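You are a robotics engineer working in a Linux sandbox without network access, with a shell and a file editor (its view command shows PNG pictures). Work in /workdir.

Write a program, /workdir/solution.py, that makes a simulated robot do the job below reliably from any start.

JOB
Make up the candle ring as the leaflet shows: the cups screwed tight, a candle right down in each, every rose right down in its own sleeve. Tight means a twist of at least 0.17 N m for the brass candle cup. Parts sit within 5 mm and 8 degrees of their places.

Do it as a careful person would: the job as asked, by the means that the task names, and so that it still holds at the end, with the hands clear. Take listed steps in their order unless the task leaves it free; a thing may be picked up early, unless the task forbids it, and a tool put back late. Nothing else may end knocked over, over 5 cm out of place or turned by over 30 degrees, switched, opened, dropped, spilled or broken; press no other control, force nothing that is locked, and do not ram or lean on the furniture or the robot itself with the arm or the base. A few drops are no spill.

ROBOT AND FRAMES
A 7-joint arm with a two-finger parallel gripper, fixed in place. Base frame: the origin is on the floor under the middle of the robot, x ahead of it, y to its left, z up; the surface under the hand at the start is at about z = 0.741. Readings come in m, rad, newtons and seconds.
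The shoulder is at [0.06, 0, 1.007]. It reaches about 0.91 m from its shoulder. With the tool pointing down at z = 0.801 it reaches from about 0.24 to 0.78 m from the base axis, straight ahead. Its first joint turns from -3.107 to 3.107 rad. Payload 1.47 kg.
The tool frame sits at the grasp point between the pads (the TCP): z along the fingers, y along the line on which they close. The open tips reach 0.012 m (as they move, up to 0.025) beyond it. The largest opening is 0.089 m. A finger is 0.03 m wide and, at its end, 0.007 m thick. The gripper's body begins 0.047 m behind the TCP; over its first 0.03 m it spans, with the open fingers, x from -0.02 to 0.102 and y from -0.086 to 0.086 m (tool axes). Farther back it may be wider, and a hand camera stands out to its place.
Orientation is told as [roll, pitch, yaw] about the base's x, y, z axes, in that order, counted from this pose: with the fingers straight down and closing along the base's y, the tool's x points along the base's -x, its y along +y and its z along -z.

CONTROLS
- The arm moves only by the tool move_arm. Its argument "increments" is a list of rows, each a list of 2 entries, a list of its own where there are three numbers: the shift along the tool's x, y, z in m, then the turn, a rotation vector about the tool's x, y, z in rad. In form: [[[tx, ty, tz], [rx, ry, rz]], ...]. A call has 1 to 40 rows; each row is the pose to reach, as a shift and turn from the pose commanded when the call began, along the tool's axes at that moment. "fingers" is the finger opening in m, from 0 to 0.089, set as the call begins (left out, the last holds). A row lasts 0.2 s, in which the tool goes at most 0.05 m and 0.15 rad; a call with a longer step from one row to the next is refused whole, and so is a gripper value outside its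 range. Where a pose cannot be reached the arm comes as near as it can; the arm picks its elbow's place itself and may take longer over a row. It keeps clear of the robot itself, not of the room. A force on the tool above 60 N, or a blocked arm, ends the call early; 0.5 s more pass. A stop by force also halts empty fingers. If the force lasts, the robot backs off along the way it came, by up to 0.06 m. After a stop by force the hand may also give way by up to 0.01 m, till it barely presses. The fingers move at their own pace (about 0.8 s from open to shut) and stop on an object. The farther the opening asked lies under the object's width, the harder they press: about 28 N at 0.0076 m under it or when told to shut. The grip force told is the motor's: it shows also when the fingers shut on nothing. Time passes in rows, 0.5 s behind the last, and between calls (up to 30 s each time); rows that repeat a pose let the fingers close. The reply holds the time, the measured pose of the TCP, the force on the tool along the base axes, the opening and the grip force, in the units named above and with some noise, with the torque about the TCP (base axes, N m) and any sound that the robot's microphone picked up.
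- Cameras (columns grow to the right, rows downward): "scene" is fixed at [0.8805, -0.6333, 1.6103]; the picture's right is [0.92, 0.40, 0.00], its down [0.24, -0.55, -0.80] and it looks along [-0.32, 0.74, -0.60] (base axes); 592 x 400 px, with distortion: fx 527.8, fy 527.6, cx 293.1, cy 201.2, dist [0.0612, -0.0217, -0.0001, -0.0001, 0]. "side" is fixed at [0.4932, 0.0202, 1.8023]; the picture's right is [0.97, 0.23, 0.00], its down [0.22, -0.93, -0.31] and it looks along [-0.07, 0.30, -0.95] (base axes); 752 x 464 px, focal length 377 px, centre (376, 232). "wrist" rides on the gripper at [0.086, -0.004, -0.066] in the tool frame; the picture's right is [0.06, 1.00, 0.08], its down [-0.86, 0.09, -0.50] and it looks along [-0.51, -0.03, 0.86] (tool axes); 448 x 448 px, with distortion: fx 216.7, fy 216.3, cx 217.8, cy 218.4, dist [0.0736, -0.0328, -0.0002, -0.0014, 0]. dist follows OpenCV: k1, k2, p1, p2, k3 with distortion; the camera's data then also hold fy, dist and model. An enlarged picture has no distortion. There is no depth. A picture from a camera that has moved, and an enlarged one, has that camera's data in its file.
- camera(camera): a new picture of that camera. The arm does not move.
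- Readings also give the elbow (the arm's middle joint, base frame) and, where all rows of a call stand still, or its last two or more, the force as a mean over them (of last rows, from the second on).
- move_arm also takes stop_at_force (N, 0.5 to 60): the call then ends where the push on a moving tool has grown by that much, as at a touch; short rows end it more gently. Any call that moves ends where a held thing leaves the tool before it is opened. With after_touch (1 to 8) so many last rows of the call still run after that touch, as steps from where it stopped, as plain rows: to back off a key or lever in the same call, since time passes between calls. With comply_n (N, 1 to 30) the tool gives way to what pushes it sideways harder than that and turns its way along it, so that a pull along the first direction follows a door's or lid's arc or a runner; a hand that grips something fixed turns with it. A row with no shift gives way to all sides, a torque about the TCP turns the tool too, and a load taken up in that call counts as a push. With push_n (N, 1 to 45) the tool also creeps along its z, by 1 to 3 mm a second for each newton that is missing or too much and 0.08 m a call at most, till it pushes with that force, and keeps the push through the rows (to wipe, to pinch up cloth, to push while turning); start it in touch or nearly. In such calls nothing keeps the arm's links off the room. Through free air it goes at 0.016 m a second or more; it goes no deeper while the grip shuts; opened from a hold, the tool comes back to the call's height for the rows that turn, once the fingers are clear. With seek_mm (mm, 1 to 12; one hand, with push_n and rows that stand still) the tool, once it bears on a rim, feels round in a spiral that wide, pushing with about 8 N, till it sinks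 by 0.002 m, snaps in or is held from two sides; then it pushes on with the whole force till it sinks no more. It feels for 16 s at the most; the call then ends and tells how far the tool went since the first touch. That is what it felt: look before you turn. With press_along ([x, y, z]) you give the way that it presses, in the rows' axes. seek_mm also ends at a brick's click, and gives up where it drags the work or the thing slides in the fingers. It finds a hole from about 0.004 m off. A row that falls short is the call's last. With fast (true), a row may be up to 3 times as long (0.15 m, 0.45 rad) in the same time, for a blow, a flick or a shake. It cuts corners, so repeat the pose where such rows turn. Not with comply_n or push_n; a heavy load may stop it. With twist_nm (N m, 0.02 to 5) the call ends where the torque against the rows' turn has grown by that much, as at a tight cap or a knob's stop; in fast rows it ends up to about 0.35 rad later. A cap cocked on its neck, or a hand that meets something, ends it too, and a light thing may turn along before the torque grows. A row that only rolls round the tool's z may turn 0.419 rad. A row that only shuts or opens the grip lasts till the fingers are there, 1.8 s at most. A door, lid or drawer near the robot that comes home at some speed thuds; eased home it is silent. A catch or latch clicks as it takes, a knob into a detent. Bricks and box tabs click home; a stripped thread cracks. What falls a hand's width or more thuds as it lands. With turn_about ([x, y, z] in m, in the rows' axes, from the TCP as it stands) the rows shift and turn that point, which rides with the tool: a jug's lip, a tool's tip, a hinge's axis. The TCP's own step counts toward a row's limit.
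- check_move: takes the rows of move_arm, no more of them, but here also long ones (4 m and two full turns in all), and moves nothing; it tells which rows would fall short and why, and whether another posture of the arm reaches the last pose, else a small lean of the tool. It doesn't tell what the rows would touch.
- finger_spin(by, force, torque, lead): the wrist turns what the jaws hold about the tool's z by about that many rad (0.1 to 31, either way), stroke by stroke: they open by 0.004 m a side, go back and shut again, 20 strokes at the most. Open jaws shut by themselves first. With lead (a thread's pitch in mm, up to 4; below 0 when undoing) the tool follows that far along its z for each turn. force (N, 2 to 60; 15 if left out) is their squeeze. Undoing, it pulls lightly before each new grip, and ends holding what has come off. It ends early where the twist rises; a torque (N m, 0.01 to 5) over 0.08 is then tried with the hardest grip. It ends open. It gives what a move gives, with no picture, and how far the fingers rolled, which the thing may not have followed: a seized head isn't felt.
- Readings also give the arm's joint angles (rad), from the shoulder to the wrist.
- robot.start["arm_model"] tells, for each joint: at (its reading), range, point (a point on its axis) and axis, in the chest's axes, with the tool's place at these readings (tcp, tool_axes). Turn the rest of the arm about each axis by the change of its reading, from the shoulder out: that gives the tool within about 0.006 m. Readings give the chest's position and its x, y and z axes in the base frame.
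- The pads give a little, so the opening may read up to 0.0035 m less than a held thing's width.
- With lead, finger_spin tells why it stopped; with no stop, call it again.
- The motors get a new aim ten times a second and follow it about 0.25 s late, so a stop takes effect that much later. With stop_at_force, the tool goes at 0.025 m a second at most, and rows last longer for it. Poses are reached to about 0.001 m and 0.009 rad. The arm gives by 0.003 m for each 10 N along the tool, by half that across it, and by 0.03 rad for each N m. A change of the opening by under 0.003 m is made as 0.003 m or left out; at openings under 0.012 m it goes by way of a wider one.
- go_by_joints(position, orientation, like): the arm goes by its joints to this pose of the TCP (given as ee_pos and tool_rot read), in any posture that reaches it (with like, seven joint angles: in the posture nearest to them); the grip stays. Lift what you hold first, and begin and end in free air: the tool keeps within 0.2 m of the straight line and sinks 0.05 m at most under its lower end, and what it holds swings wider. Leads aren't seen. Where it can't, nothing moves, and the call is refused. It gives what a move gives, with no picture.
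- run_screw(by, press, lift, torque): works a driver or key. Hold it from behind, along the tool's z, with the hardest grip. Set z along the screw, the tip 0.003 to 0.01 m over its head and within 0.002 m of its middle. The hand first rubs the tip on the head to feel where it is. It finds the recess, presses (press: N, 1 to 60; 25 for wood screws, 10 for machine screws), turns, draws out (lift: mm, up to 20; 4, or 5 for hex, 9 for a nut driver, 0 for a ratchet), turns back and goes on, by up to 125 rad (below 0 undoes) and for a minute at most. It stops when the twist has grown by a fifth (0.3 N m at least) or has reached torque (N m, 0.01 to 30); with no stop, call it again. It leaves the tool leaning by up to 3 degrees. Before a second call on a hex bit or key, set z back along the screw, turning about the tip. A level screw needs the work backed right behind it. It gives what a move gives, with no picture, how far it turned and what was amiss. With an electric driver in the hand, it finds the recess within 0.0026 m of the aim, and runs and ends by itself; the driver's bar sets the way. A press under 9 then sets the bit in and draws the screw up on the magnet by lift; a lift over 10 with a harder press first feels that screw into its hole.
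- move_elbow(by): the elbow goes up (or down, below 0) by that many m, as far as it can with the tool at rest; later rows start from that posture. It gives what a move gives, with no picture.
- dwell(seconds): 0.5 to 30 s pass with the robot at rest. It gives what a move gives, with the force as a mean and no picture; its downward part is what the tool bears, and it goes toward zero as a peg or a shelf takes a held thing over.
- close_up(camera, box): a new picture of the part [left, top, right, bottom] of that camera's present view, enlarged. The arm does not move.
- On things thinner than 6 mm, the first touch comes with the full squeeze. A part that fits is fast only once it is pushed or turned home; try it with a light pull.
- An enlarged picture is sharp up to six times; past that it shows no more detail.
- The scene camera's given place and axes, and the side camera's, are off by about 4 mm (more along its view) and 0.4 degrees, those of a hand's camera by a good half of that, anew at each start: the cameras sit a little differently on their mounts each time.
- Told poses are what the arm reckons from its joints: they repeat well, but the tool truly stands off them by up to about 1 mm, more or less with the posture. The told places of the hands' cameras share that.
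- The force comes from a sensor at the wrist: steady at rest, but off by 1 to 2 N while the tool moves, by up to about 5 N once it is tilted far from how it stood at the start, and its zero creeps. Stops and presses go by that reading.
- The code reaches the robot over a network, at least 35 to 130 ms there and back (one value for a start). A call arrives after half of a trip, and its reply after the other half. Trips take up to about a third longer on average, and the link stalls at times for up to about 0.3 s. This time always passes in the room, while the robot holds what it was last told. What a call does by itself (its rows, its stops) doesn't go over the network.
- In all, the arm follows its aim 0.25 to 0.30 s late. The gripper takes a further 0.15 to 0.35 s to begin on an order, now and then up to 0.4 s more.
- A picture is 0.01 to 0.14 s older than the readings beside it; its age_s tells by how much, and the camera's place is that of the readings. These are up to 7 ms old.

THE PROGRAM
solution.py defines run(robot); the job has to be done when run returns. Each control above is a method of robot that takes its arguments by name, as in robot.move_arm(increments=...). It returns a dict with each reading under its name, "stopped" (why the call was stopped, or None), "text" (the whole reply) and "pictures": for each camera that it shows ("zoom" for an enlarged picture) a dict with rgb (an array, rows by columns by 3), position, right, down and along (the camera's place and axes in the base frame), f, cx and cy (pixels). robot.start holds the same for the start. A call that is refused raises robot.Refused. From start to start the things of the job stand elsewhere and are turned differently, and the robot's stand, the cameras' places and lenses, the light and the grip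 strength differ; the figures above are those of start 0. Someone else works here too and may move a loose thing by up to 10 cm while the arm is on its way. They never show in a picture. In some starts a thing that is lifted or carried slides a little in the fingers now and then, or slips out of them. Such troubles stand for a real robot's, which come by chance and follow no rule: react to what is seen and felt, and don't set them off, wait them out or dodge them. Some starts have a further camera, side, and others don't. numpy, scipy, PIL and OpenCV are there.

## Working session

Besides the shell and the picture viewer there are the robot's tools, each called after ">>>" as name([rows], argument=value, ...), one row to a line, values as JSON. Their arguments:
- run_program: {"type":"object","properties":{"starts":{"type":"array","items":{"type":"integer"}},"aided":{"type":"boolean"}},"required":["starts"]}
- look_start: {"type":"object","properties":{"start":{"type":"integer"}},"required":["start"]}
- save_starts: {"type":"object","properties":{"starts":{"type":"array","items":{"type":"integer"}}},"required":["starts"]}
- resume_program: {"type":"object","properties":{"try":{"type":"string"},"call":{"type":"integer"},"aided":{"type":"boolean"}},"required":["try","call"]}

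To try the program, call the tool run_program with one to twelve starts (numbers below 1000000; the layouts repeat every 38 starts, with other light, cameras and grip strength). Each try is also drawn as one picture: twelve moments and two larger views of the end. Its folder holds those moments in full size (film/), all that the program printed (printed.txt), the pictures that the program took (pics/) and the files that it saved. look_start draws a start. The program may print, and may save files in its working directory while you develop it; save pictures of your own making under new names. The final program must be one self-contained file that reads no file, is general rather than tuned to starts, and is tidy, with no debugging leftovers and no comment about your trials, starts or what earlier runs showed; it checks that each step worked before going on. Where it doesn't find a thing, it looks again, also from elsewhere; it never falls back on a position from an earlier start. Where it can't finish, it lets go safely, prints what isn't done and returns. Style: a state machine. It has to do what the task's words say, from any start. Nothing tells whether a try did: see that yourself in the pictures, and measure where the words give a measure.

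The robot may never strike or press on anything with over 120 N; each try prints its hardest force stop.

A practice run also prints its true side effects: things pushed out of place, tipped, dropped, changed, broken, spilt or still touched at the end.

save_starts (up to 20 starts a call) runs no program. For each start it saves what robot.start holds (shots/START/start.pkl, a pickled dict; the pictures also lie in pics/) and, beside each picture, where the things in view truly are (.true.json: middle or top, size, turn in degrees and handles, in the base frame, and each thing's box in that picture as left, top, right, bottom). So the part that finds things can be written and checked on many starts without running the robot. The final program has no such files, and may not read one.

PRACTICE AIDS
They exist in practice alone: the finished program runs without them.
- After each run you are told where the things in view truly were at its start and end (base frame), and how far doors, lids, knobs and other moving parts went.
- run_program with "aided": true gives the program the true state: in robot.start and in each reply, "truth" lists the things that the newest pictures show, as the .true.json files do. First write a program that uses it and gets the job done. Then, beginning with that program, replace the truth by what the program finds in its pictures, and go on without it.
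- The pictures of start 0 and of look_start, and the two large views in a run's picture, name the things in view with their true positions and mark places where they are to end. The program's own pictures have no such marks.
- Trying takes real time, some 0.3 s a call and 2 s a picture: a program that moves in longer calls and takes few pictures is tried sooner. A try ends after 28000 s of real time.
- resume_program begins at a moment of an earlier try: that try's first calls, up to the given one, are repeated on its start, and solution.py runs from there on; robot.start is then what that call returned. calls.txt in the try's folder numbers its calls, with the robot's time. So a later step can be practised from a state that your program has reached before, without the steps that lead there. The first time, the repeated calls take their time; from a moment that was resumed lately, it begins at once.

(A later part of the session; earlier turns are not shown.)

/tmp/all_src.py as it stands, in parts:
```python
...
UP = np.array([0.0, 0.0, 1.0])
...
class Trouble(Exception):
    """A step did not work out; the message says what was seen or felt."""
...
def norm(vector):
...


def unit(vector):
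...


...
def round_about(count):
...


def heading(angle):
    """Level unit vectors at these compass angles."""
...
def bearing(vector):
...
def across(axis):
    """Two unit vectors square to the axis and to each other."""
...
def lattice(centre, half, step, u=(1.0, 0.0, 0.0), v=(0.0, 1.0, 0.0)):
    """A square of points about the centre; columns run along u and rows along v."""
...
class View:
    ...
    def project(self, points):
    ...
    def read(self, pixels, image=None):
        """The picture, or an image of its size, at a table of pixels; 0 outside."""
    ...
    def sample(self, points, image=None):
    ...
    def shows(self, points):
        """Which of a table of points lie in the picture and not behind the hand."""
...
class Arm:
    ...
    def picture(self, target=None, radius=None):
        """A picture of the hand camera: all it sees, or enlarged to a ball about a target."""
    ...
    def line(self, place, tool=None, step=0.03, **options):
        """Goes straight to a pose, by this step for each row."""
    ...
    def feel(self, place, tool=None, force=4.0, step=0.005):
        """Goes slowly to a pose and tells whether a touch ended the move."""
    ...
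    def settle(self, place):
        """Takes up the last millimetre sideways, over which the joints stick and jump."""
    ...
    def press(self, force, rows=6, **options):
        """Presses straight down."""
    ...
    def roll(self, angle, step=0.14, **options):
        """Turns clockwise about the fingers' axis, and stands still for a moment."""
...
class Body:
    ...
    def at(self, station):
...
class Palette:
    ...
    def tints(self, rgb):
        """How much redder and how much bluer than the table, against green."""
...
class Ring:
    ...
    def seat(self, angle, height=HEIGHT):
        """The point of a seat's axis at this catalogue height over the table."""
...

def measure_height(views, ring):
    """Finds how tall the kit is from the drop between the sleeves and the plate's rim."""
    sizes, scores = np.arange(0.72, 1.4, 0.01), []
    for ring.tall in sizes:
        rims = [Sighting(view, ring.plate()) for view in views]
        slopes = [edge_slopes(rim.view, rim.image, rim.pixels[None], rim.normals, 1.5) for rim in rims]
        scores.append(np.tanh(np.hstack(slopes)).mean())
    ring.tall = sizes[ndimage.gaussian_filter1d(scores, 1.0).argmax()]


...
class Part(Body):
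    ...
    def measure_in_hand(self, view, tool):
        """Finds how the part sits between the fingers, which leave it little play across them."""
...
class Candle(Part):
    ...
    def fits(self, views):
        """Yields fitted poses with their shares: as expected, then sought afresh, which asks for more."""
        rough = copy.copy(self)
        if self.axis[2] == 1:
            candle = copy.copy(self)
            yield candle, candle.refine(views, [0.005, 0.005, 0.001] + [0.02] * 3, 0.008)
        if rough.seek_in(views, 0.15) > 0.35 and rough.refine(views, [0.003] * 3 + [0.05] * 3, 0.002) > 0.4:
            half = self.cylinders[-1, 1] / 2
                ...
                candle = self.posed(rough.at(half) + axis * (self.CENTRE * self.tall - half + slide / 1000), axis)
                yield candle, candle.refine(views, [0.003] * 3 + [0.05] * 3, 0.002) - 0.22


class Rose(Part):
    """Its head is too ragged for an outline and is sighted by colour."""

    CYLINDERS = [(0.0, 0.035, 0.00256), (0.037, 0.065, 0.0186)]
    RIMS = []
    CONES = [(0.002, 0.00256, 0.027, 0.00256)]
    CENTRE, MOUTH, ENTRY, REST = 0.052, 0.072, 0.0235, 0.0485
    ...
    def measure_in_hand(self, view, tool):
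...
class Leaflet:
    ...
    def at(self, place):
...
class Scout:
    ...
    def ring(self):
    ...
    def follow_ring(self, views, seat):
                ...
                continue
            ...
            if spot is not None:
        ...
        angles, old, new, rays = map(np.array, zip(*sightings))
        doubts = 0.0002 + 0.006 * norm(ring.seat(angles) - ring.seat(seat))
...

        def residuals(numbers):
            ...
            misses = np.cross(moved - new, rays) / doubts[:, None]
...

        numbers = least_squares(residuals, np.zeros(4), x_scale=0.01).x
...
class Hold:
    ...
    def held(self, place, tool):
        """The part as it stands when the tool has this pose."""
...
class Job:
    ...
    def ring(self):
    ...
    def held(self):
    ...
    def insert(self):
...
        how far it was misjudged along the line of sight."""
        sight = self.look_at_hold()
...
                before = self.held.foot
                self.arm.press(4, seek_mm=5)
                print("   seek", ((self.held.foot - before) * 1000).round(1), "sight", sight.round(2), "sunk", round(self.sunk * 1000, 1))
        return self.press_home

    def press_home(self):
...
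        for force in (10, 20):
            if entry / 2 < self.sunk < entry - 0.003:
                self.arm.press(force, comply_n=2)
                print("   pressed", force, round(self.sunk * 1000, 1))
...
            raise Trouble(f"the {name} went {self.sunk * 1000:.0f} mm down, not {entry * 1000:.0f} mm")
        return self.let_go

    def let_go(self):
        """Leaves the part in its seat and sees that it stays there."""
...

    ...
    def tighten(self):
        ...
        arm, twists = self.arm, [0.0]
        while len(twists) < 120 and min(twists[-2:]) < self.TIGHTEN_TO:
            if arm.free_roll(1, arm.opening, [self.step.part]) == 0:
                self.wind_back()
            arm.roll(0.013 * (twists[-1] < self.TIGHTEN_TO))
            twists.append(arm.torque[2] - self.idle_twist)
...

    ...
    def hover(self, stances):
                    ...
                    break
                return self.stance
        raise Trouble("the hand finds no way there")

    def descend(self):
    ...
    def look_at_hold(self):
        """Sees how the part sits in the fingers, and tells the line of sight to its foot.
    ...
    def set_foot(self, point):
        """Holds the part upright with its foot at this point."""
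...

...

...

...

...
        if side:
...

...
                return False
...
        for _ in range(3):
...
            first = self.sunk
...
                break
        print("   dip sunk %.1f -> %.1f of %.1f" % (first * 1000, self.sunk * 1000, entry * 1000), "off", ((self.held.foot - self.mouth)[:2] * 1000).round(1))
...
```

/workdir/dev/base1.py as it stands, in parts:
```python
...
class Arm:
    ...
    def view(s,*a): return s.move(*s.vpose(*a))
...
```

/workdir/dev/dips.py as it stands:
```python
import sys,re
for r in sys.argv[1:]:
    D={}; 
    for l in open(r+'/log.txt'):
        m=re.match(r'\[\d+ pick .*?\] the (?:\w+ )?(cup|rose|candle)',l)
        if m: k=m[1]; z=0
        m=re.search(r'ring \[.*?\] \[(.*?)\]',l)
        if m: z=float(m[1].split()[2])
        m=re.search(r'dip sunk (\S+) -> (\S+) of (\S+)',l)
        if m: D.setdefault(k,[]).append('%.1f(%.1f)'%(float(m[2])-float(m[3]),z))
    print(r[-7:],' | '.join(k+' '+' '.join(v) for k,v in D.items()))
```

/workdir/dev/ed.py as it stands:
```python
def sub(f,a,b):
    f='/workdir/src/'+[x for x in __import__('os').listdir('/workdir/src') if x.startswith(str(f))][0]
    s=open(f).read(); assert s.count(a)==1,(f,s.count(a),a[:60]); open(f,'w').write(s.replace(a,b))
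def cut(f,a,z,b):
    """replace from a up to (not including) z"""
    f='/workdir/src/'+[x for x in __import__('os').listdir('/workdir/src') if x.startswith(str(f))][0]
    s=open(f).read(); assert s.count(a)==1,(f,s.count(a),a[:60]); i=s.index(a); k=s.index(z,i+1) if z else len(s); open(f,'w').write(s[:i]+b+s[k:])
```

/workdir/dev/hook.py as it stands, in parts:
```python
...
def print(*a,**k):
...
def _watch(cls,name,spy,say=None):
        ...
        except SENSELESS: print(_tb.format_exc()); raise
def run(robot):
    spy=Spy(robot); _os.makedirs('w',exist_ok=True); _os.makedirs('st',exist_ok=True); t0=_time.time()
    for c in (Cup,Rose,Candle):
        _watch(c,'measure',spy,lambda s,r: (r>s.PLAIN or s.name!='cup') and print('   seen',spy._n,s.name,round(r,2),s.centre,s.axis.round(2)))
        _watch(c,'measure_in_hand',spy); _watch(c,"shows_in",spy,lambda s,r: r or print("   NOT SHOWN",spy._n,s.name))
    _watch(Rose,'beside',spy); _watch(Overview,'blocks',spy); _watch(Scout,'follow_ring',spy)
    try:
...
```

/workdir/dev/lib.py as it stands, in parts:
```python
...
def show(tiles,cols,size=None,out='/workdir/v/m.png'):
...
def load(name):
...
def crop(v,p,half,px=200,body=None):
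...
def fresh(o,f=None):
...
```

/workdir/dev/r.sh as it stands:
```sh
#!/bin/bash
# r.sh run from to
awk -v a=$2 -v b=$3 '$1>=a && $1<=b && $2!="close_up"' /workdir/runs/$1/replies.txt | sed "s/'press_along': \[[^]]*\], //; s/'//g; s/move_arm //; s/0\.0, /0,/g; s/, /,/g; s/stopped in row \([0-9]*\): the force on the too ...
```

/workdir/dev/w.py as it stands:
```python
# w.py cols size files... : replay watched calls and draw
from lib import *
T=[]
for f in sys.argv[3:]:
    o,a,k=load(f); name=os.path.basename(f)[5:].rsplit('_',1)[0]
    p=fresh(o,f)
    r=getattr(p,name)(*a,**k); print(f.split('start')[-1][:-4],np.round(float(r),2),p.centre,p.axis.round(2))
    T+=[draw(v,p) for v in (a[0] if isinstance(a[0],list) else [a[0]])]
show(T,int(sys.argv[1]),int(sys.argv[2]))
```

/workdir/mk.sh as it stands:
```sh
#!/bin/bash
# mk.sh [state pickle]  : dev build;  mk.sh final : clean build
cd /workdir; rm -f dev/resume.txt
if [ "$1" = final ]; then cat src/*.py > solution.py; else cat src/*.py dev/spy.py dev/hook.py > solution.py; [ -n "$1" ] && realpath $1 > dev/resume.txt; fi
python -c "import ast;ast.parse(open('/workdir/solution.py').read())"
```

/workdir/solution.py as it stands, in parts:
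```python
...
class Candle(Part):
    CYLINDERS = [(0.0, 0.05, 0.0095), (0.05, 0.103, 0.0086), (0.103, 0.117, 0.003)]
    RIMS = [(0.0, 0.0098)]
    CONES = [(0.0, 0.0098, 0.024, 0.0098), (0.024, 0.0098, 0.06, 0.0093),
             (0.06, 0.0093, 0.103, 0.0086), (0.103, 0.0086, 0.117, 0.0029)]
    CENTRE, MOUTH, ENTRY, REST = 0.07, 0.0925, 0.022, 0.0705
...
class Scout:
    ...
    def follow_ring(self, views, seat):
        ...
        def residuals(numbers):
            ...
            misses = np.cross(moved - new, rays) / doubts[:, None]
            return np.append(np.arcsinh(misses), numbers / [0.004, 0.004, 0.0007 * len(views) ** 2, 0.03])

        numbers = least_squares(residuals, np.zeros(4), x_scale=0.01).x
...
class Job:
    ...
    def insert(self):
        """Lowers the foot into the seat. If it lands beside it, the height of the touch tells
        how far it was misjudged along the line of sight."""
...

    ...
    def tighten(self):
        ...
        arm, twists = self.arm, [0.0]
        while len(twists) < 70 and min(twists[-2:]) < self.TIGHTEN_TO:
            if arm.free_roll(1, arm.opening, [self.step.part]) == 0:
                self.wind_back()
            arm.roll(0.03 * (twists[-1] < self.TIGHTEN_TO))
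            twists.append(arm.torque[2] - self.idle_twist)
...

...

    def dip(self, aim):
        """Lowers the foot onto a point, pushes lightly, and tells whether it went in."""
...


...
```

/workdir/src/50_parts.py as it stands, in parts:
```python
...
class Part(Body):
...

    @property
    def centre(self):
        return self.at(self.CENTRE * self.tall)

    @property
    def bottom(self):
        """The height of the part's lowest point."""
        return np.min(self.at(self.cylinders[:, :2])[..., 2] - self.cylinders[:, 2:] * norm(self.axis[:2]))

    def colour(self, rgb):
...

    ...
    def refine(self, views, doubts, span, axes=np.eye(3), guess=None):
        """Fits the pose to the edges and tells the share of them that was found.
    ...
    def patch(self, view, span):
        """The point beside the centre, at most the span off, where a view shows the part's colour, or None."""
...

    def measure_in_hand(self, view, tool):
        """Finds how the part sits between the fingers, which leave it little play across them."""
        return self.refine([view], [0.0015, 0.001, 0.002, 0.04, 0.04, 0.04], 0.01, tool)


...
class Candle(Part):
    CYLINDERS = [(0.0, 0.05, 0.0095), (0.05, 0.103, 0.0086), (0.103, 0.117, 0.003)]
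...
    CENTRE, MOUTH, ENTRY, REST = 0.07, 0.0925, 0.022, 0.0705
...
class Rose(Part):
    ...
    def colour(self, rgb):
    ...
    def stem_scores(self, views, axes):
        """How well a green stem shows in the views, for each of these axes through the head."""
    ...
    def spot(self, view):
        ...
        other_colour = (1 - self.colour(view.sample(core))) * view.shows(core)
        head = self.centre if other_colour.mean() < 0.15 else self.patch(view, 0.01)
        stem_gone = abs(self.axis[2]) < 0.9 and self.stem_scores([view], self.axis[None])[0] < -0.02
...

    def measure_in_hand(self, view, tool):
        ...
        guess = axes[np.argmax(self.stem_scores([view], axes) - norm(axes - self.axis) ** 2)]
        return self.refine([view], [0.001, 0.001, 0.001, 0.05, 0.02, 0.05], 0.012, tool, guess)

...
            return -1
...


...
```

View /workdir/v/m.png

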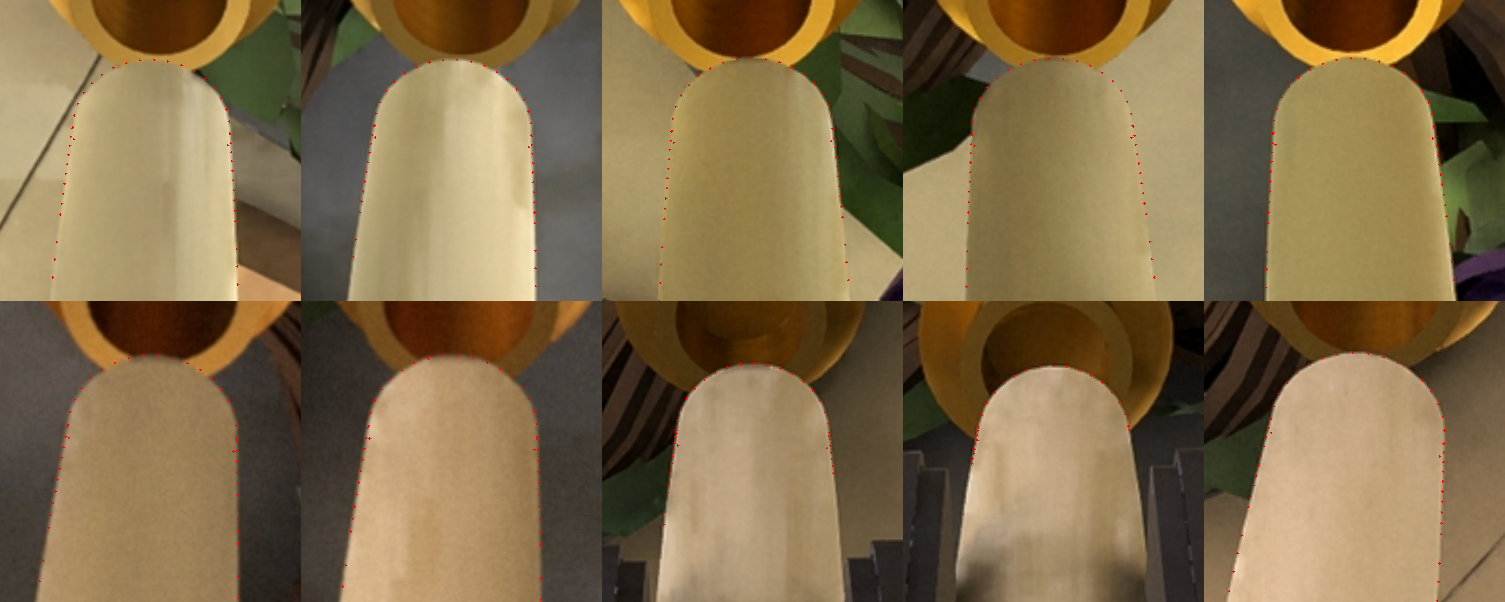

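```bash
cd /workdir/dev && grep -c "def beside" ../src/50_parts.py; cat > /tmp/e.py <<'E'
exec(open('/workdir/dev/ed.py').read())
sub(50,'''    RIMS = [(0.0, 0.0098)]
    CONES = [(0.0, 0.0098, 0.024, 0.0098), (0.024, 0.0098, 0.06, 0.0093),
             (0.06, 0.0093, 0.103, 0.0086), (0.103, 0.0086, 0.117, 0.0029)]''','''    RIMS = [(0.001, 0.00987)]
    CONES = [(0.0, 0.00987, 0.024, 0.00987), (0.024, 0.00987, 0.06, 0.00936),
             (0.06, 0.00936, 0.103, 0.0086), (0.103, 0.0086, 0.117, 0.0029)]''')
sub(50,'''        return self.refine([view], [0.0015, 0.001, 0.002, 0.04, 0.04, 0.04], 0.01, tool)
''','''        return self.refine([view], [0.0015, 0.001, 0.002, 0.04, 0.04, 0.04], 0.01, tool)
''')
sub(50,'''        return self.refine([view], [0.001, 0.001, 0.001, 0.05, 0.02, 0.05], 0.012, tool, guess)
''','''        return self.refine([view], [0.001, 0.001, 0.001, 0.05, 0.02, 0.05], 0.012, tool, guess)

    def beside(self, view, mouth):
        """Whether the lowered stem passes behind a sleeve (1) or before it (-1), by what it covers of the flange."""
        spots = mouth + 0.0058 * self.wide * heading(bearing(mouth - view.eye) + round_about(4))
        far, left, near, right = view.sample(spots[None])[0, :, 2] + 5
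        if near < 0.55 * min(left, right):
            return -1
        return int(far > 0.75 * max(left, near, right))
''')
sub(90,'''        while len(twists) < 70 and''','''        while len(twists) < 120 and''')
sub(90,'''arm.roll(0.03 * (twists''','''arm.roll(0.013 * (twists''')
cut(90,'''        """Lowers the foot into the seat. If it lands beside it''','''    def let_go(self):''','''        """Lowers the foot into the seat. If it lands on the rim, the height of the touch tells
        how far it was misjudged along the line of sight."""
        sight = self.look_at_hold()
        if not self.dip(sight):
            self.rejudge(np.clip(self.sunk * sight[2] / (sight[2] ** 2 + 0.06), -0.007, 0.007) * sight)
            if not self.dip(sight):
                before = self.held.foot
                self.arm.press(4, seek_mm=5)
                print("   seek", ((self.held.foot - before) * 1000).round(1), "sight", sight.round(2), "sunk", round(self.sunk * 1000, 1))
        return self.press_home

    def press_home(self):
        name, entry = self.step.name, self.entry
        for force in (10, 20):
            if entry / 2 < self.sunk < entry - 0.003:
                self.arm.press(force, comply_n=2)
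                print("   pressed", force, round(self.sunk * 1000, 1))
        if abs(self.sunk - entry) > 0.0025 + entry / 7:
            raise Trouble(f"the {name} went {self.sunk * 1000:.0f} mm down, not {entry * 1000:.0f} mm")
        return self.let_go

''')
sub(90,'''    @property
    def sunk(self):''','''    @property
    def entry(self):
        """How far the held part should slide into its seat."""
        return self.held.ENTRY * self.ring.tall

    @property
    def sunk(self):''')
cut(90,'''    def dip(self, aim):''','''

def run(robot)''','''    def rejudge(self, shift):
        """Takes the held part to be this far from where it was thought to be."""
        self.arm.load.centre += shift @ self.arm.tool

    def lower_to(self, depth):
        return self.arm.feel(self.arm.place + (self.sunk - depth) * UP, force=3, step=0.0015)

    def yields_to_push(self):
        before = self.sunk
        self.arm.press(4)
        return self.sunk > before + 0.001

    def look_at_stem(self, sight):
        """Makes sure that a stem, which is part way down, is in its sleeve and not beside it."""
        side = self.held.beside(self.arm.picture(self.mouth, 0.025), self.mouth)
        if side:
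            self.arm.line(self.arm.place + 0.03 * UP, step=0.01)
            self.rejudge(side * 0.008 * sight / norm(sight[:2]))
            raise Trouble(f"the {self.held.name} passed beside its sleeve")

    def dip(self, sight):
        """Lowers the foot onto the seat, pushes lightly, and tells whether it went in."""
        arm, entry = self.arm, self.entry
        if self.sunk > -0.006:
            arm.line(arm.place + (self.sunk + 0.006) * UP)
        self.set_foot(self.mouth + 0.006 * UP)
        arm.settle(arm.place + self.mouth - self.held.foot)
        if self.lower_to(entry / 3):
            if not self.yields_to_push():
                print("   dip sunk %.1f -> %.1f of %.1f" % (self.sunk * 1000, self.sunk * 1000, entry * 1000), "off", ((self.held.foot - self.mouth)[:2] * 1000).round(1))
                return False
            arm.line(arm.place + max(self.sunk - entry / 3, 0.0) * UP)
        if isinstance(self.held, Rose) and self.sunk > entry / 4:
            self.look_at_stem(sight)
        for _ in range(3):
            if not self.lower_to(entry + 0.008):
                raise Trouble(f"the {self.held.name} did not meet its seat")
            first = self.sunk
            if not self.yields_to_push() or self.sunk > entry - 0.001:
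                break
        print("   dip sunk %.1f -> %.1f of %.1f" % (first * 1000, self.sunk * 1000, entry * 1000), "off", ((self.held.foot - self.mouth)[:2] * 1000).round(1))
        return self.sunk > entry / 2
''')
sub(70,'''            return np.append(np.arcsinh(misses), numbers / [0.004, 0.004, 0.0007 * len(views) ** 2, 0.03])
''','''            return np.append(np.arcsinh(misses), (numbers + drift) / [0.004, 0.004, 0.0006 * len(views), 0.03])
''')
sub(70,'''        doubts = 0.0002 + 0.006 * norm(ring.seat(angles) - ring.seat(seat))
''','''        doubts = 0.0002 + 0.006 * norm(ring.seat(angles) - ring.seat(seat))
        drift = [0.0, 0.0, ring.table - self.level, 0.0]
''')
sub(70,'''        measure_height(views, ring)
''','''        measure_height(views, ring)
        self.level = ring.table
''')
s=open('/workdir/dev/hook.py').read()
s=s.replace("    _watch(Overview,'blocks',spy);","    _watch(Rose,'beside',spy); _watch(Overview,'blocks',spy);")
open('/workdir/dev/hook.py','w').write(s)
E
python /tmp/e.py; grep -n "self.level" ../src/*.py; python - <<'E'
from lib import *
f='../runs/025_start4/w/0463_shows_in_pinkrose.pkl'
o,a,k=load(f); p=fresh(o,f); v=a[0]
core = lattice(p.centre, 0.009 * p.wide, 0.001, *across(unit(p.centre - v.eye)))
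rgb=v.sample(core); print(rgb.mean((0,1)),p.colour(rgb).mean(),v.shows(core).mean(),[t.mean() for t in p.palette.tints(rgb)],p.palette.__dict__, p.stem_scores([v],p.axis[None]), p.patch(v,0.01)-p.centre)
E
```

```text
0
../src/70_scout.py:11:        self.level = arm.place[2] - 0.28
../src/70_scout.py:38:            for middle, radius in find_wreaths(view, self.level)[:1] if view else ():
../src/70_scout.py:53:            view = self.look_from(at_height(self.shoulder + reach * heading(yaw), self.level + 0.46), yaw, 30 * DEG)
../src/70_scout.py:54:            for centre, _ in find_wreaths(view, self.level) if view else ():
../src/70_scout.py:72:        self.level = ring.table
../src/70_scout.py:204:        drift = [0.0, 0.0, ring.table - self.level, 0.0]
[117.6544  67.1874  66.289 ] 0.6323269 0.7700831024930748 [0.2401591, 0.1088123] {'red': 0.17570925, 'blue': -0.26376963, 'light': 156.72852, 'wood_yellow': -0.111941695} [0.4574] [0.0042 0.0041 0.0029]
```

```bash
cd /workdir/dev && cat > /tmp/e.py <<'E'
exec(open('/workdir/dev/ed.py').read())
cut(50,'''        head = self.centre if other_colour.mean()''','''    def measure_in_hand(self, view, tool):
        axes = turn''','''        stem = self.stem_scores([view], self.axis[None])[0]
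        if stem < -0.02 and abs(self.axis[2]) < 0.9:
            return None
        return self.centre if other_colour.mean() < 0.15 + np.clip(stem, 0.0, 0.4) else self.patch(view, 0.01)

''')
E
python /tmp/e.py; python w.py 3 300 ../runs/022_start7/w/0193_shows* ../runs/025_start4/w/0{463,598}_shows*; cd ..; ./mk.sh; rm -rf runs/00* runs/01[0-7]*/w
```

```text
7/w/0193_shows_in_yellowrose 0.0 [0.4648 0.5473 0.7349] [ 0.01 -0.01  1.  ]
4/w/0463_shows_in_pinkrose 1.0 [0.3019 0.2988 0.7574] [-0.47  0.88  0.03]
4/w/0598_shows_in_yellowrose 0.0 [ 0.4321 -0.1394  0.8564] [0. 0. 1.]
```

>>> run_program(starts=[2,4,7,8], aided=true)

```text
start 2: the program ran to its end; ended at 1200 s after 730 calls; force stops 0; side effects: none; picture: runs/026_start2/film.png
truly, at the start (base frame, m): vine candle ring middle [0.373, 0.336, 0.765], turned -58.0 degrees; cream taper candle middle [0.561, 0.252, 0.796], turned 44.0 degrees; cream taper candle middle [0.616, 0.203, 0.796], turned -173.0 degrees; cream taper candle middle [0.672, 0.153, 0.796], turned -30.0 degrees; pink rose pick middle [0.195, 0.277, 0.762], turned 141.0 degrees; yellow rose pick middle [0.261, 0.66, 0.762], turned 156.0 degrees; purple rose pick middle [0.131, 0.339, 0.762], turned 166.0 degrees; purple rose pick middle [0.269, 0.476, 0.744], turned -119.0 degrees; yellow rose pick middle [-0.006, 0.623, 0.762], turned 85.0 degrees; pink rose pick middle [0.02, 0.441, 0.762], turned 1.0 degrees; brass candle cup middle [0.41, 0.143, 0.748], turned 77.0 degrees; brass candle cup middle [0.562, 0.138, 0.748], turned -13.0 degrees; brass candle cup middle [0.506, 0.048, 0.748], turned -162.0 degrees; candle block middle [0.616, 0.203, 0.745], turned -42.0 degrees
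truly, at the end (base frame, m): vine candle ring middle [0.372, 0.335, 0.765], turned -58.0 degrees; cream taper candle middle [0.377, 0.232, 0.854], turned 60.0 degrees; cream taper candle middle [0.462, 0.39, 0.854], turned -143.0 degrees; cream taper candle middle [0.282, 0.385, 0.854], turned 15.0 degrees; pink rose pick middle [0.475, 0.321, 0.807], turned 37.0 degrees; yellow rose pick middle [0.335, 0.432, 0.807], turned 51.0 degrees; purple rose pick middle [0.309, 0.255, 0.807], turned 166.0 degrees; purple rose pick middle [0.272, 0.315, 0.807], turned -75.0 degrees; yellow rose pick middle [0.441, 0.257, 0.807], turned -140.0 degrees; pink rose pick middle [0.407, 0.432, 0.807], turned -105.0 degrees; brass candle cup middle [0.376, 0.232, 0.801], turned 173.0 degrees; brass candle cup middle [0.282, 0.385, 0.801], turned 108.0 degrees; brass candle cup middle [0.462, 0.39, 0.801], turned -41.0 degrees; rose pick block middle [0.129, 0.493, 0.744], turned -42.0 degrees

start 4: the program ran to its end; ended at 1360 s after 883 calls; force stops 0; side effects: none; picture: runs/026_start4/film.png
truly, at the start (base frame, m): vine candle ring middle [0.437, -0.036, 0.781], turned -103.0 degrees; cream taper candle middle [0.488, -0.226, 0.819], turned 105.0 degrees; cream taper candle middle [0.506, -0.298, 0.819], turned -105.0 degrees; cream taper candle middle [0.523, -0.371, 0.819], turned -106.0 degrees; pink rose pick middle [0.313, 0.278, 0.758], turned 27.0 degrees; yellow rose pick middle [0.286, 0.318, 0.757], turned -81.0 degrees; purple rose pick middle [0.416, 0.428, 0.758], turned -140.0 degrees; purple rose pick middle [0.532, 0.155, 0.758], turned -111.0 degrees; yellow rose pick middle [0.253, 0.156, 0.758], turned 50.0 degrees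; pink rose pick middle [0.478, 0.356, 0.777], turned 173.0 degrees; brass candle cup middle [0.328, -0.198, 0.76], turned 40.0 degrees; brass candle cup middle [0.399, -0.332, 0.76], turned -87.0 degrees; brass candle cup middle [0.228, -0.365, 0.76], turned 77.0 degrees; rose pick block middle [0.41, 0.251, 0.754], turned -96.0 degrees; terracotta pot middle [0.634, 0.273, 0.785], turned 7.0 degrees
truly, at the end (base frame, m): vine candle ring middle [0.436, -0.036, 0.781], turned -103.0 degrees; cream taper candle middle [0.366, -0.113, 0.892], turned 150.0 degrees; cream taper candle middle [0.54, -0.06, 0.892], turned -75.0 degrees; cream taper candle middle [0.408, 0.065, 0.892], turned -61.0 degrees; pink rose pick middle [0.532, 0.009, 0.834], turned 180.0 degrees; yellow rose pick middle [0.431, -0.143, 0.834], turned 120.0 degrees; purple rose pick middle [0.334, -0.05, 0.834], turned -76.0 degrees; purple rose pick middle [0.35, 0.022, 0.834], turned -15.0 degrees; yellow rose pick middle [0.481, 0.059, 0.834], turned 60.0 degrees; pink rose pick middle [0.501, -0.12, 0.834], turned 112.0 degrees; brass candle cup middle [0.54, -0.061, 0.825], turned 63.0 degrees; brass candle cup middle [0.366, -0.113, 0.825], turned -78.0 degrees; brass candle cup middle [0.408, 0.064, 0.825], turned 145.0 degrees; candle ring leaflet middle [0.75, -0.135, 0.882], turned -99.0 degrees; candle block middle [0.506, -0.298, 0.755], turned -76.0 degrees

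start 7: the program ran to its end; ended at 1141 s after 728 calls; force stops 0; side effects: none; picture: runs/026_start7/film.png
truly, at the start (base frame, m): vine candle ring middle [0.588, 0.332, 0.72], turned -50.0 degrees; cream taper candle middle [0.734, 0.191, 0.748], turned 105.0 degrees; cream taper candle middle [0.733, 0.124, 0.748], turned 146.0 degrees; cream taper candle middle [0.732, 0.057, 0.748], turned 139.0 degrees; pink rose pick middle [0.472, 0.198, 0.717], turned 141.0 degrees; yellow rose pick middle [0.376, 0.277, 0.717], turned -34.0 degrees; purple rose pick middle [0.263, 0.555, 0.717], turned 65.0 degrees; purple rose pick middle [0.283, 0.388, 0.717], turned -38.0 degrees; yellow rose pick middle [0.463, 0.547, 0.717], turned -62.0 degrees; pink rose pick middle [0.431, 0.622, 0.717], turned 59.0 degrees; brass candle cup middle [0.547, 0.087, 0.705], turned -18.0 degrees; brass candle cup middle [0.659, 0.034, 0.705], turned -65.0 degrees; brass candle cup middle [0.674, -0.098, 0.705], turned -157.0 degrees
truly, at the end (base frame, m): vine candle ring middle [0.587, 0.331, 0.72], turned -50.0 degrees; cream taper candle middle [0.66, 0.393, 0.801], turned 120.0 degrees; cream taper candle middle [0.606, 0.241, 0.801], turned 160.0 degrees; cream taper candle middle [0.501, 0.364, 0.801], turned 168.0 degrees; pink rose pick middle [0.681, 0.333, 0.759], turned -98.0 degrees; yellow rose pick middle [0.542, 0.413, 0.759], turned 71.0 degrees; purple rose pick middle [0.501, 0.3, 0.759], turned 5.0 degrees; purple rose pick middle [0.541, 0.25, 0.759], turned -23.0 degrees; yellow rose pick middle [0.66, 0.273, 0.759], turned -77.0 degrees; pink rose pick middle [0.604, 0.425, 0.759], turned 29.0 degrees; brass candle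 cup middle [0.605, 0.24, 0.753], turned 52.0 degrees; brass candle cup middle [0.66, 0.393, 0.753], turned 23.0 degrees; brass candle cup middle [0.5, 0.364, 0.753], turned -58.0 degrees; candle block middle [0.733, 0.124, 0.701], turned -91.0 degrees; rose pick block middle [0.354, 0.473, 0.701], turned -26.0 degrees

start 8: the program ran to its end; ended at 1017 s after 677 calls; force stops 0; side effects: none; picture: runs/026_start8/film.png
truly, at the start (base frame, m): vine candle ring middle [0.57, 0.074, 0.771], turned -73.0 degrees; cream taper candle middle [0.668, -0.111, 0.803], turned 55.0 degrees; cream taper candle middle [0.677, -0.182, 0.803], turned -159.0 degrees; cream taper candle middle [0.686, -0.253, 0.803], turned 157.0 degrees; pink rose pick middle [0.678, 0.327, 0.768], turned -63.0 degrees; purple rose pick middle [0.531, 0.43, 0.768], turned 134.0 degrees; yellow rose pick middle [0.519, 0.236, 0.768], turned -6.0 degrees; yellow rose pick middle [0.352, 0.14, 0.768], turned -74.0 degrees; purple rose pick middle [0.37, 0.356, 0.768], turned 63.0 degrees; pink rose pick middle [0.502, 0.543, 0.768], turned 72.0 degrees; brass candle cup middle [0.517, -0.141, 0.754], turned -78.0 degrees; brass candle cup middle [0.542, -0.233, 0.754], turned 9.0 degrees; brass candle cup middle [0.483, -0.331, 0.754], turned -139.0 degrees; rose pick block middle [0.481, 0.351, 0.749], turned -65.0 degrees
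truly, at the end (base frame, m): vine candle ring middle [0.57, 0.074, 0.771], turned -74.0 degrees; cream taper candle middle [0.548, -0.023, 0.862], turned 70.0 degrees; cream taper candle middle [0.668, 0.103, 0.862], turned -130.0 degrees; cream taper candle middle [0.499, 0.144, 0.862], turned -156.0 degrees; pink rose pick middle [0.663, 0.034, 0.815], turned -153.0 degrees; purple rose pick middle [0.561, 0.174, 0.815], turned 134.0 degrees; yellow rose pick middle [0.471, 0.079, 0.815], turned -51.0 degrees; yellow rose pick middle [0.491, 0.014, 0.815], turned -14.0 degrees; purple rose pick middle [0.616, -0.016, 0.815], turned 93.0 degrees; pink rose pick middle [0.627, 0.157, 0.815], turned -19.0 degrees; brass candle cup middle [0.548, -0.023, 0.808], turned 87.0 degrees; brass candle cup middle [0.668, 0.103, 0.808], turned -169.0 degrees; brass candle cup middle [0.498, 0.144, 0.808], turned 72.0 degrees; candle block middle [0.677, -0.182, 0.75], turned -83.0 degrees
```

```bash
cd /workdir && dev/s.sh 026_start{2,4,7,8} | grep -v ' steps '; python dev/dips.py runs/026*
```

```text
== 026_start2
[25 survey 27s] None
 seen 98 candle 0.79 [0.5601 0.2527 0.8072] [-0. -0. 1.]
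[540 lay_down 912s] purple rose at 340
[548 survey 925s] purple rose at 340
[626 pick 1039s] candle at 60 slant 0 cost 0.57
 dip sunk 1.4 -> 1.4 of 20.9 off [0.7 0.9]
[721 review 1159s] None
[690 pick 1122s] candle at 300 slant 0 cost 0.46
 NOT SHOWN 730 pink rose
 NOT SHOWN 730 purple rose
[730 finish 1167s] None
The candle ring is made up.
twists 30/29 30/31 39/37
== 026_start4
[25 survey 26s] None
 seen 93 candle 0.76 [ 0.5061 -0.2983 0.8329] [ 0. -0. 1.]
 seen 99 candle 0.67 [ 0.4889 -0.2252 0.8324] [-0.01 -0. 1. ]
 seen 139 yellow rose 0.6 [0.2639 0.3145 0.7558] [-0.99 -0.16 -0. ]
 seen 151 pink rose 0.61 [0.4768 0.3533 0.7979] [-0.05 -0.15 0.99]
[322 pick 543s] cup at 300 slant 0 cost 0.57
 ring [260 300 260 340 300] [-2.4 0.6 -1.1] 0.39 res 1.2
[447 lay_down 761s] pink rose at 220
[455 survey 774s] pink rose at 220
[590 pick 951s] yellow rose at 260 slant 55 cost 3.59
pick: hand finds no way there
[594 survey 956s] yellow rose at 260
[642 pick 1007s] yellow rose at 260 slant 55 cost 5.46
pick: hand finds no way there
[643 survey 1017s] yellow rose at 260
[724 pick 1116s] purple rose at 20 slant 40 cost 2.90
 ring [ 20 340 60 20 340 60] [-4.5 0.5 -0.4] 0.38 res 0.8
 dip sunk 20.1 -> 23.5 of 27.7 off [-0.4 0. ]
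 pressed 10 28.9
[787 pick 1197s] candle at 60 slant 0 cost 0.79
 dip sunk 4.4 -> 4.4 of 26.0 off [ 0.8 -0.2]
[849 pick 1265s] candle at 300 slant 0 cost 0.53
 ring [300 300] [-0.7 2.1 0. ] 0.02 res 1.0
[875 review 1294s] None
[883 finish 1300s] None
The candle ring is made up.
twists 44/45 58/58 48/44
== 026_start7
[31 survey 30s] None
[347 pick 583s] cup at 300 slant 0 cost 0.85
 ring [260 300 260 300] [-0.6 -2.3 -0.9] 0.38 res 0.6
[509 pick 860s] yellow rose at 100 slant 30 cost 0.55
 ring [100 60 100 60] [ 2.7 -0.3 -0.1] -0.39 res 0.6
[539 pick 903s] yellow rose at 260 slant 30 cost 0.37
 ring [260 180 300 260 180 300] [-2.7 -0.6 -0.3] 0.22 res 1.7
[570 pick 943s] purple rose at 20 slant 30 cost 0.33
 ring [ 20 340 60 20 340 60] [ 2.5 -1.7 -0.3] 0.24 res 0.7
[679 pick 1097s] candle at 300 slant 0 cost 0.36
 dip sunk 3.6 -> 3.6 of 19.1 off [-0.3 -0.1]
[715 review 1139s] None
[723 finish 1149s] None
The candle ring is made up.
twists 34/32 33/32 33/33
== 026_start8
[27 survey 27s] None
 seen 128 yellow rose 0.72 [0.5188 0.2365 0.7832] [-0.02 0.02 1. ]
 seen 150 purple rose 0.68 [0.5314 0.4287 0.7855] [-0. 0.04 1. ]
[156 pick 189s] cup at 60 slant 0 cost 0.57
 ring [100 60 100 340 60] [-0.3 -2. -2.3] -0.1 res 1.1
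[234 pick 325s] cup at 180 slant 0 cost 0.48
 ring [220 180 100 220 180] [ 2.3 1.3 -2.3] -0.0 res 2.2
 ring [220 180] [-0.5 0.7 2.4] -0.15 res 0.6
[313 pick 478s] cup at 300 slant 0 cost 0.62
 ring [260 300 260 300] [-3.2 -1.6 -1.5] 0.33 res 1.7
 dip sunk 8.8 -> 8.8 of 6.3 off [-0.2 0.3]
[401 pick 637s] pink rose at 140 slant 30 cost 0.75
 ring [100 140 100 140] [ 4.3 -5.4 -2. ] -0.81 res 1.3
[427 pick 671s] pink rose at 220 slant 30 cost 0.40
 dip sunk 1.9 -> 1.9 of 22.8 off [0.1 0.3]
 ring [100 260 180] [0.2 1.7 2. ] -0.2 res 1.5
[459 pick 714s] purple rose at 100 slant 30 cost 0.33
 ring [100 60 100 60] [ 0. -4.9 -2.1] -0.5 res 0.9
 dip sunk -1.2 -> -1.2 of 22.8 off [ 0.5 -0.6]
[493 pick 758s] purple rose at 260 slant 10 cost 1.80
 ring [260 300 260] [-1. 4.3 0.6] 0.93 res 1.1
[522 pick 795s] yellow rose at 20 slant 30 cost 0.27
 ring [ 20 340 60 20 340 60] [-0.9 -4.6 -0.2] 0.06 res 1.3
[581 pick 875s] candle at 60 slant 0 cost 0.52
 dip sunk 3.0 -> 3.0 of 21.3 off [0.4 0.3]
[614 pick 920s] candle at 180 slant 0 cost 0.51
 ring [180 180] [ 2.4 1.8 -0.1] 0.31 res 1.5
[640 pick 958s] candle at 300 slant 0 cost 0.51
 ring [300 300] [-1.9 2. 0.4] -0.05 res 2.2
[669 review 997s] None
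[677 finish 1006s] None
The candle ring is made up.
twists 34/30 33/31 44/41
_start2 cup -0.6(0.4) -0.1(0.1) 0.1(0.3) | rose 1.0(0.2) -0.3(0.2) 0.3(0.0) 1.0(-0.2) 1.9(0.4) 1.2(0.2) | candle -19.5(0.5) -0.5(0.5) -1.2(-0.4) -0.9(-0.1)
_start4 cup 0.3(-1.0) -0.2(-1.4) 0.5(-1.1) | rose 1.2(-1.0) 1.3(0.1) -0.3(0.0) 0.8(-0.5) -4.2(-0.4) 1.2(-0.0) | candle -21.6(0.1) -0.1(0.1) -0.9(-0.4) -0.9(0.0)
_start7 cup 0.0(-0.5) -0.2(-0.5) 0.1(-0.9) | rose 1.4(-0.2) 1.0(-0.6) 1.7(-0.1) 0.4(-0.3) 1.0(-0.3) 0.0(-0.5) | candle 0.3(-0.7) -0.3(0.2) -15.5(0.1) -0.4(0.1)
_start8 cup 2.2(-2.3) 1.4(-2.3) 2.5(-1.5) | rose 0.9(-2.0) -20.9(-0.4) 1.4(-0.4) -24.0(-2.1) 0.4(-2.1) 2.4(0.6) 2.1(-0.2) 2.1(-0.3) | candle -18.3(1.2) 0.1(1.2) 0.6(-0.1) 0.5(0.4)
```

```bash
cd /workdir && cat > /tmp/d.py <<'E'
exec(open('/workdir/dev/lib.py').read())
T=[]
for r in sorted(glob.glob('/workdir/runs/026_start*')):
    out=[]
    for f in sorted(glob.glob(r+'/w/*measure_in_hand_candle*')):
        o,a,k=load(f); p=fresh(o,f); s=p.measure_in_hand(*a); d=(p.foot-o.foot)@a[1]*1000; out.append('%s:%.1f,%.1f(%.2f)'%(os.path.basename(f)[1:4],d[0],d[2],s))
        if norm(d)>1.5: T.append(crop(a[0],p.at(0.005),0.018,300,p))
    print(r[-6:],*out)
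show(T[:10],5)
E
python /tmp/d.py; dev/r.sh 026_start7 700 712 200
```

```text
start2 638:-1.2,1.8(0.98) 640:-0.9,0.6(0.88) 647:0.9,-1.2(0.98) 672:-0.5,1.3(1.00) 679:0.4,-0.7(1.00) 702:-0.4,2.4(1.00) 704:0.4,0.4(1.00) 711:-0.1,-0.3(1.00)
start4 804:-3.2,2.7(1.00) 806:-0.7,0.7(0.98) 813:0.5,0.2(1.00) 835:-0.9,-0.3(1.00) 842:-0.2,0.3(1.00) 861:0.5,-0.1(1.00) 868:0.2,-0.3(1.00)
start7 640:-0.5,0.8(0.98) 647:-0.3,-0.1(1.00) 665:0.2,0.5(1.00) 672:0.6,-0.8(1.00) 691:-2.9,2.6(0.89) 693:-0.4,-0.2(1.00) 700:0.7,0.5(0.98)
start8 592:-0.8,0.1(0.98) 599:-0.1,-0.3(1.00) 625:-0.5,-0.8(1.00) 632:0.2,-0.5(1.00) 651:-1.2,-0.9(1.00) 658:0.2,-0.0(1.00)
701 {stop_at_force: 6,rows: (2,[[0,-0.0003,0.0089],[0.0022,-0.0076,-0.0]])} 1104.6 [0.5021,0.3642,0.859] [0.014,0.031,-2.618] [-1.0,0.4,0.2] [-0.05,-0.15,-0.01] 0.0167 28.2
702 {rows: (1,[[-0.0003,-0.0002,-0.0],[0,0,0.0]])} 1105.5 [0.5021,0.3643,0.8595] [0.014,0.031,-2.618] [-1.1,0.3,-0.2] [-0.03,-0.17,0.0] 0.0167 28.3
703 {rows: (1,[[-0.0004,-0.0002,-0.0],[0,0,0.0]])} 1106.5 [0.5007,0.3646,0.8595] [0.014,0.025,-2.618] [-1.1,0.3,0.1] [-0.02,-0.17,-0.01] 0.0167 27.8
704 {rows: (1,[[0.0004,0.0005,0.0],[0,0,0.0]])} 1107.4 [0.5022,0.3641,0.859] [0.014,0.023,-2.618] [-1.1,0.3,0.0] [-0.04,-0.18,-0.02] 0.0167 27.9
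705 {rows: (1,[[-0.0003,-0.0003,-0.0],[0,0,0.0]])} 1108.3 [0.5021,0.3642,0.8591] [0.014,0.023,-2.618] [-1.1,0.0,0.1] [0.0,-0.17,-0.01] 0.0167 27.8
706 {stop_at_force: 3,rows: (9,[[-0.0003,-0.0002,0.0123],[0,0,0.0]])} 1110.8 [0.5017,0.3644,0.8496] [0.014,0.023,-2.618] [-1.0,0.0,0.6] [0.0,-0.12,-0.02] 0.0167 27.8 TOUCH
707 {push_n: 4,rows: (6,[[0,0,0],[0,0,0]])} 1112.7 [0.5018,0.3645,0.8496] [0.014,0.023,-2.618] [-2.0,-0.9,4.0] [-0.03,-0.08,-0.02] 0.0167 27.9
708 {rows: (1,[[0.0001,0.0001,-0.0063],[0,0,0.0]])} 1113.6 [0.5013,0.3644,0.8531] [0.014,0.023,-2.618] [-1.0,0.2,-0.2] [-0.03,-0.15,-0.02] 0.0167 27.9
709 {stop_at_force: 6,rows: (1,[[-0.0012,0.0004,-0.0028],[0.0014,0.0017,0.0001]])} 1114.5 [0.5004,0.3639,0.8563] [0.014,0.023,-2.618] [-1.1,0.4,-0.1] [-0.06,-0.16,-0.02] 0.0167 28.1
710 {stop_at_force: 3,rows: (9,[[-0.0003,-0.0002,0.0128],[0,0,0.0]])} 1116.9 [0.4998,0.3629,0.8439] [0.012,0.03,-2.618] [-1.6,0.0,0.0] [-0.04,-0.12,-0.02] 0.0167 27.5
711 {stop_at_force: 3,rows: (15,[[-0.0006,-0.0003,0.0212],[0,0,0.0]])} 1119.8 [0.5004,0.3635,0.8312] [0.012,0.031,-2.618] [-1.1,0.3,0.8] [-0.02,-0.17,-0.01] 0.0167 27.9 TOUCH
712 {push_n: 4,rows: (6,[[0,0,0],[0,0,0]])} 1121.6 [0.5005,0.3636,0.8312] [0.014,0.03,-2.618] [-1.6,-0.1,3.9] [-0.13,-0.07,-0.01] 0.0167 27.5
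```

```bash
cd /workdir/dev && cat > /tmp/e.py <<'E'
exec(open('/workdir/dev/ed.py').read())
sub(50,''' 0.002) - 0.22
''',''' 0.002) - 0.22

    def measure_in_hand(self, view, tool):
        """The soft edges of wax tell too little about the foot's distance, so that stays as it was."""
        away = norm(self.foot - view.eye)
        share = super().measure_in_hand(view, tool)
        self.foot = view.eye + away * unit(self.foot - view.eye)
        return share
''')
sub(90,'''                return self.stance
        raise Trouble("the hand finds no way there")''','''                return self.stance
        self.planner.shunned += unlike
        raise Trouble("the hand finds no way there")''')
E
python /tmp/e.py; cd ..; ./mk.sh; cat > /tmp/d.py <<'E'
exec(open('/workdir/dev/lib.py').read())
T=[]
for f in sorted(glob.glob('/workdir/runs/026_start*/w/*beside*')):
    o,(v,m),k=load(f)
    spots = m + 0.0058 * o.wide * heading(bearing(m - v.eye) + round_about(4))
    far, left, near, right = v.sample(spots[None])[0, :, 2] + 5
    print('%.2f/%.2f'%(near/min(left,right),far/max(left,near,right)),end='  ')
    im=v.rgb.copy()
    for p in v.project(spots): cv2.circle(im,np.int32(p),3,(255,0,0),-1)
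    T.append(im)
show(T,8,180)
E
python /tmp/d.py
```

```text
1.16/0.36  1.25/0.30  0.58/0.20  0.99/0.38  0.67/0.28  0.72/0.18  0.68/0.17  0.90/0.38  1.01/0.42  0.90/0.27  0.91/0.26  1.05/0.32  1.08/0.34  1.09/0.38  1.04/0.39  0.98/0.31  0.86/0.21  0.94/0.33  1.01/0.43  0.79/0.19  0.72/0.24  0.85/0.33  0.75/0.19  
```

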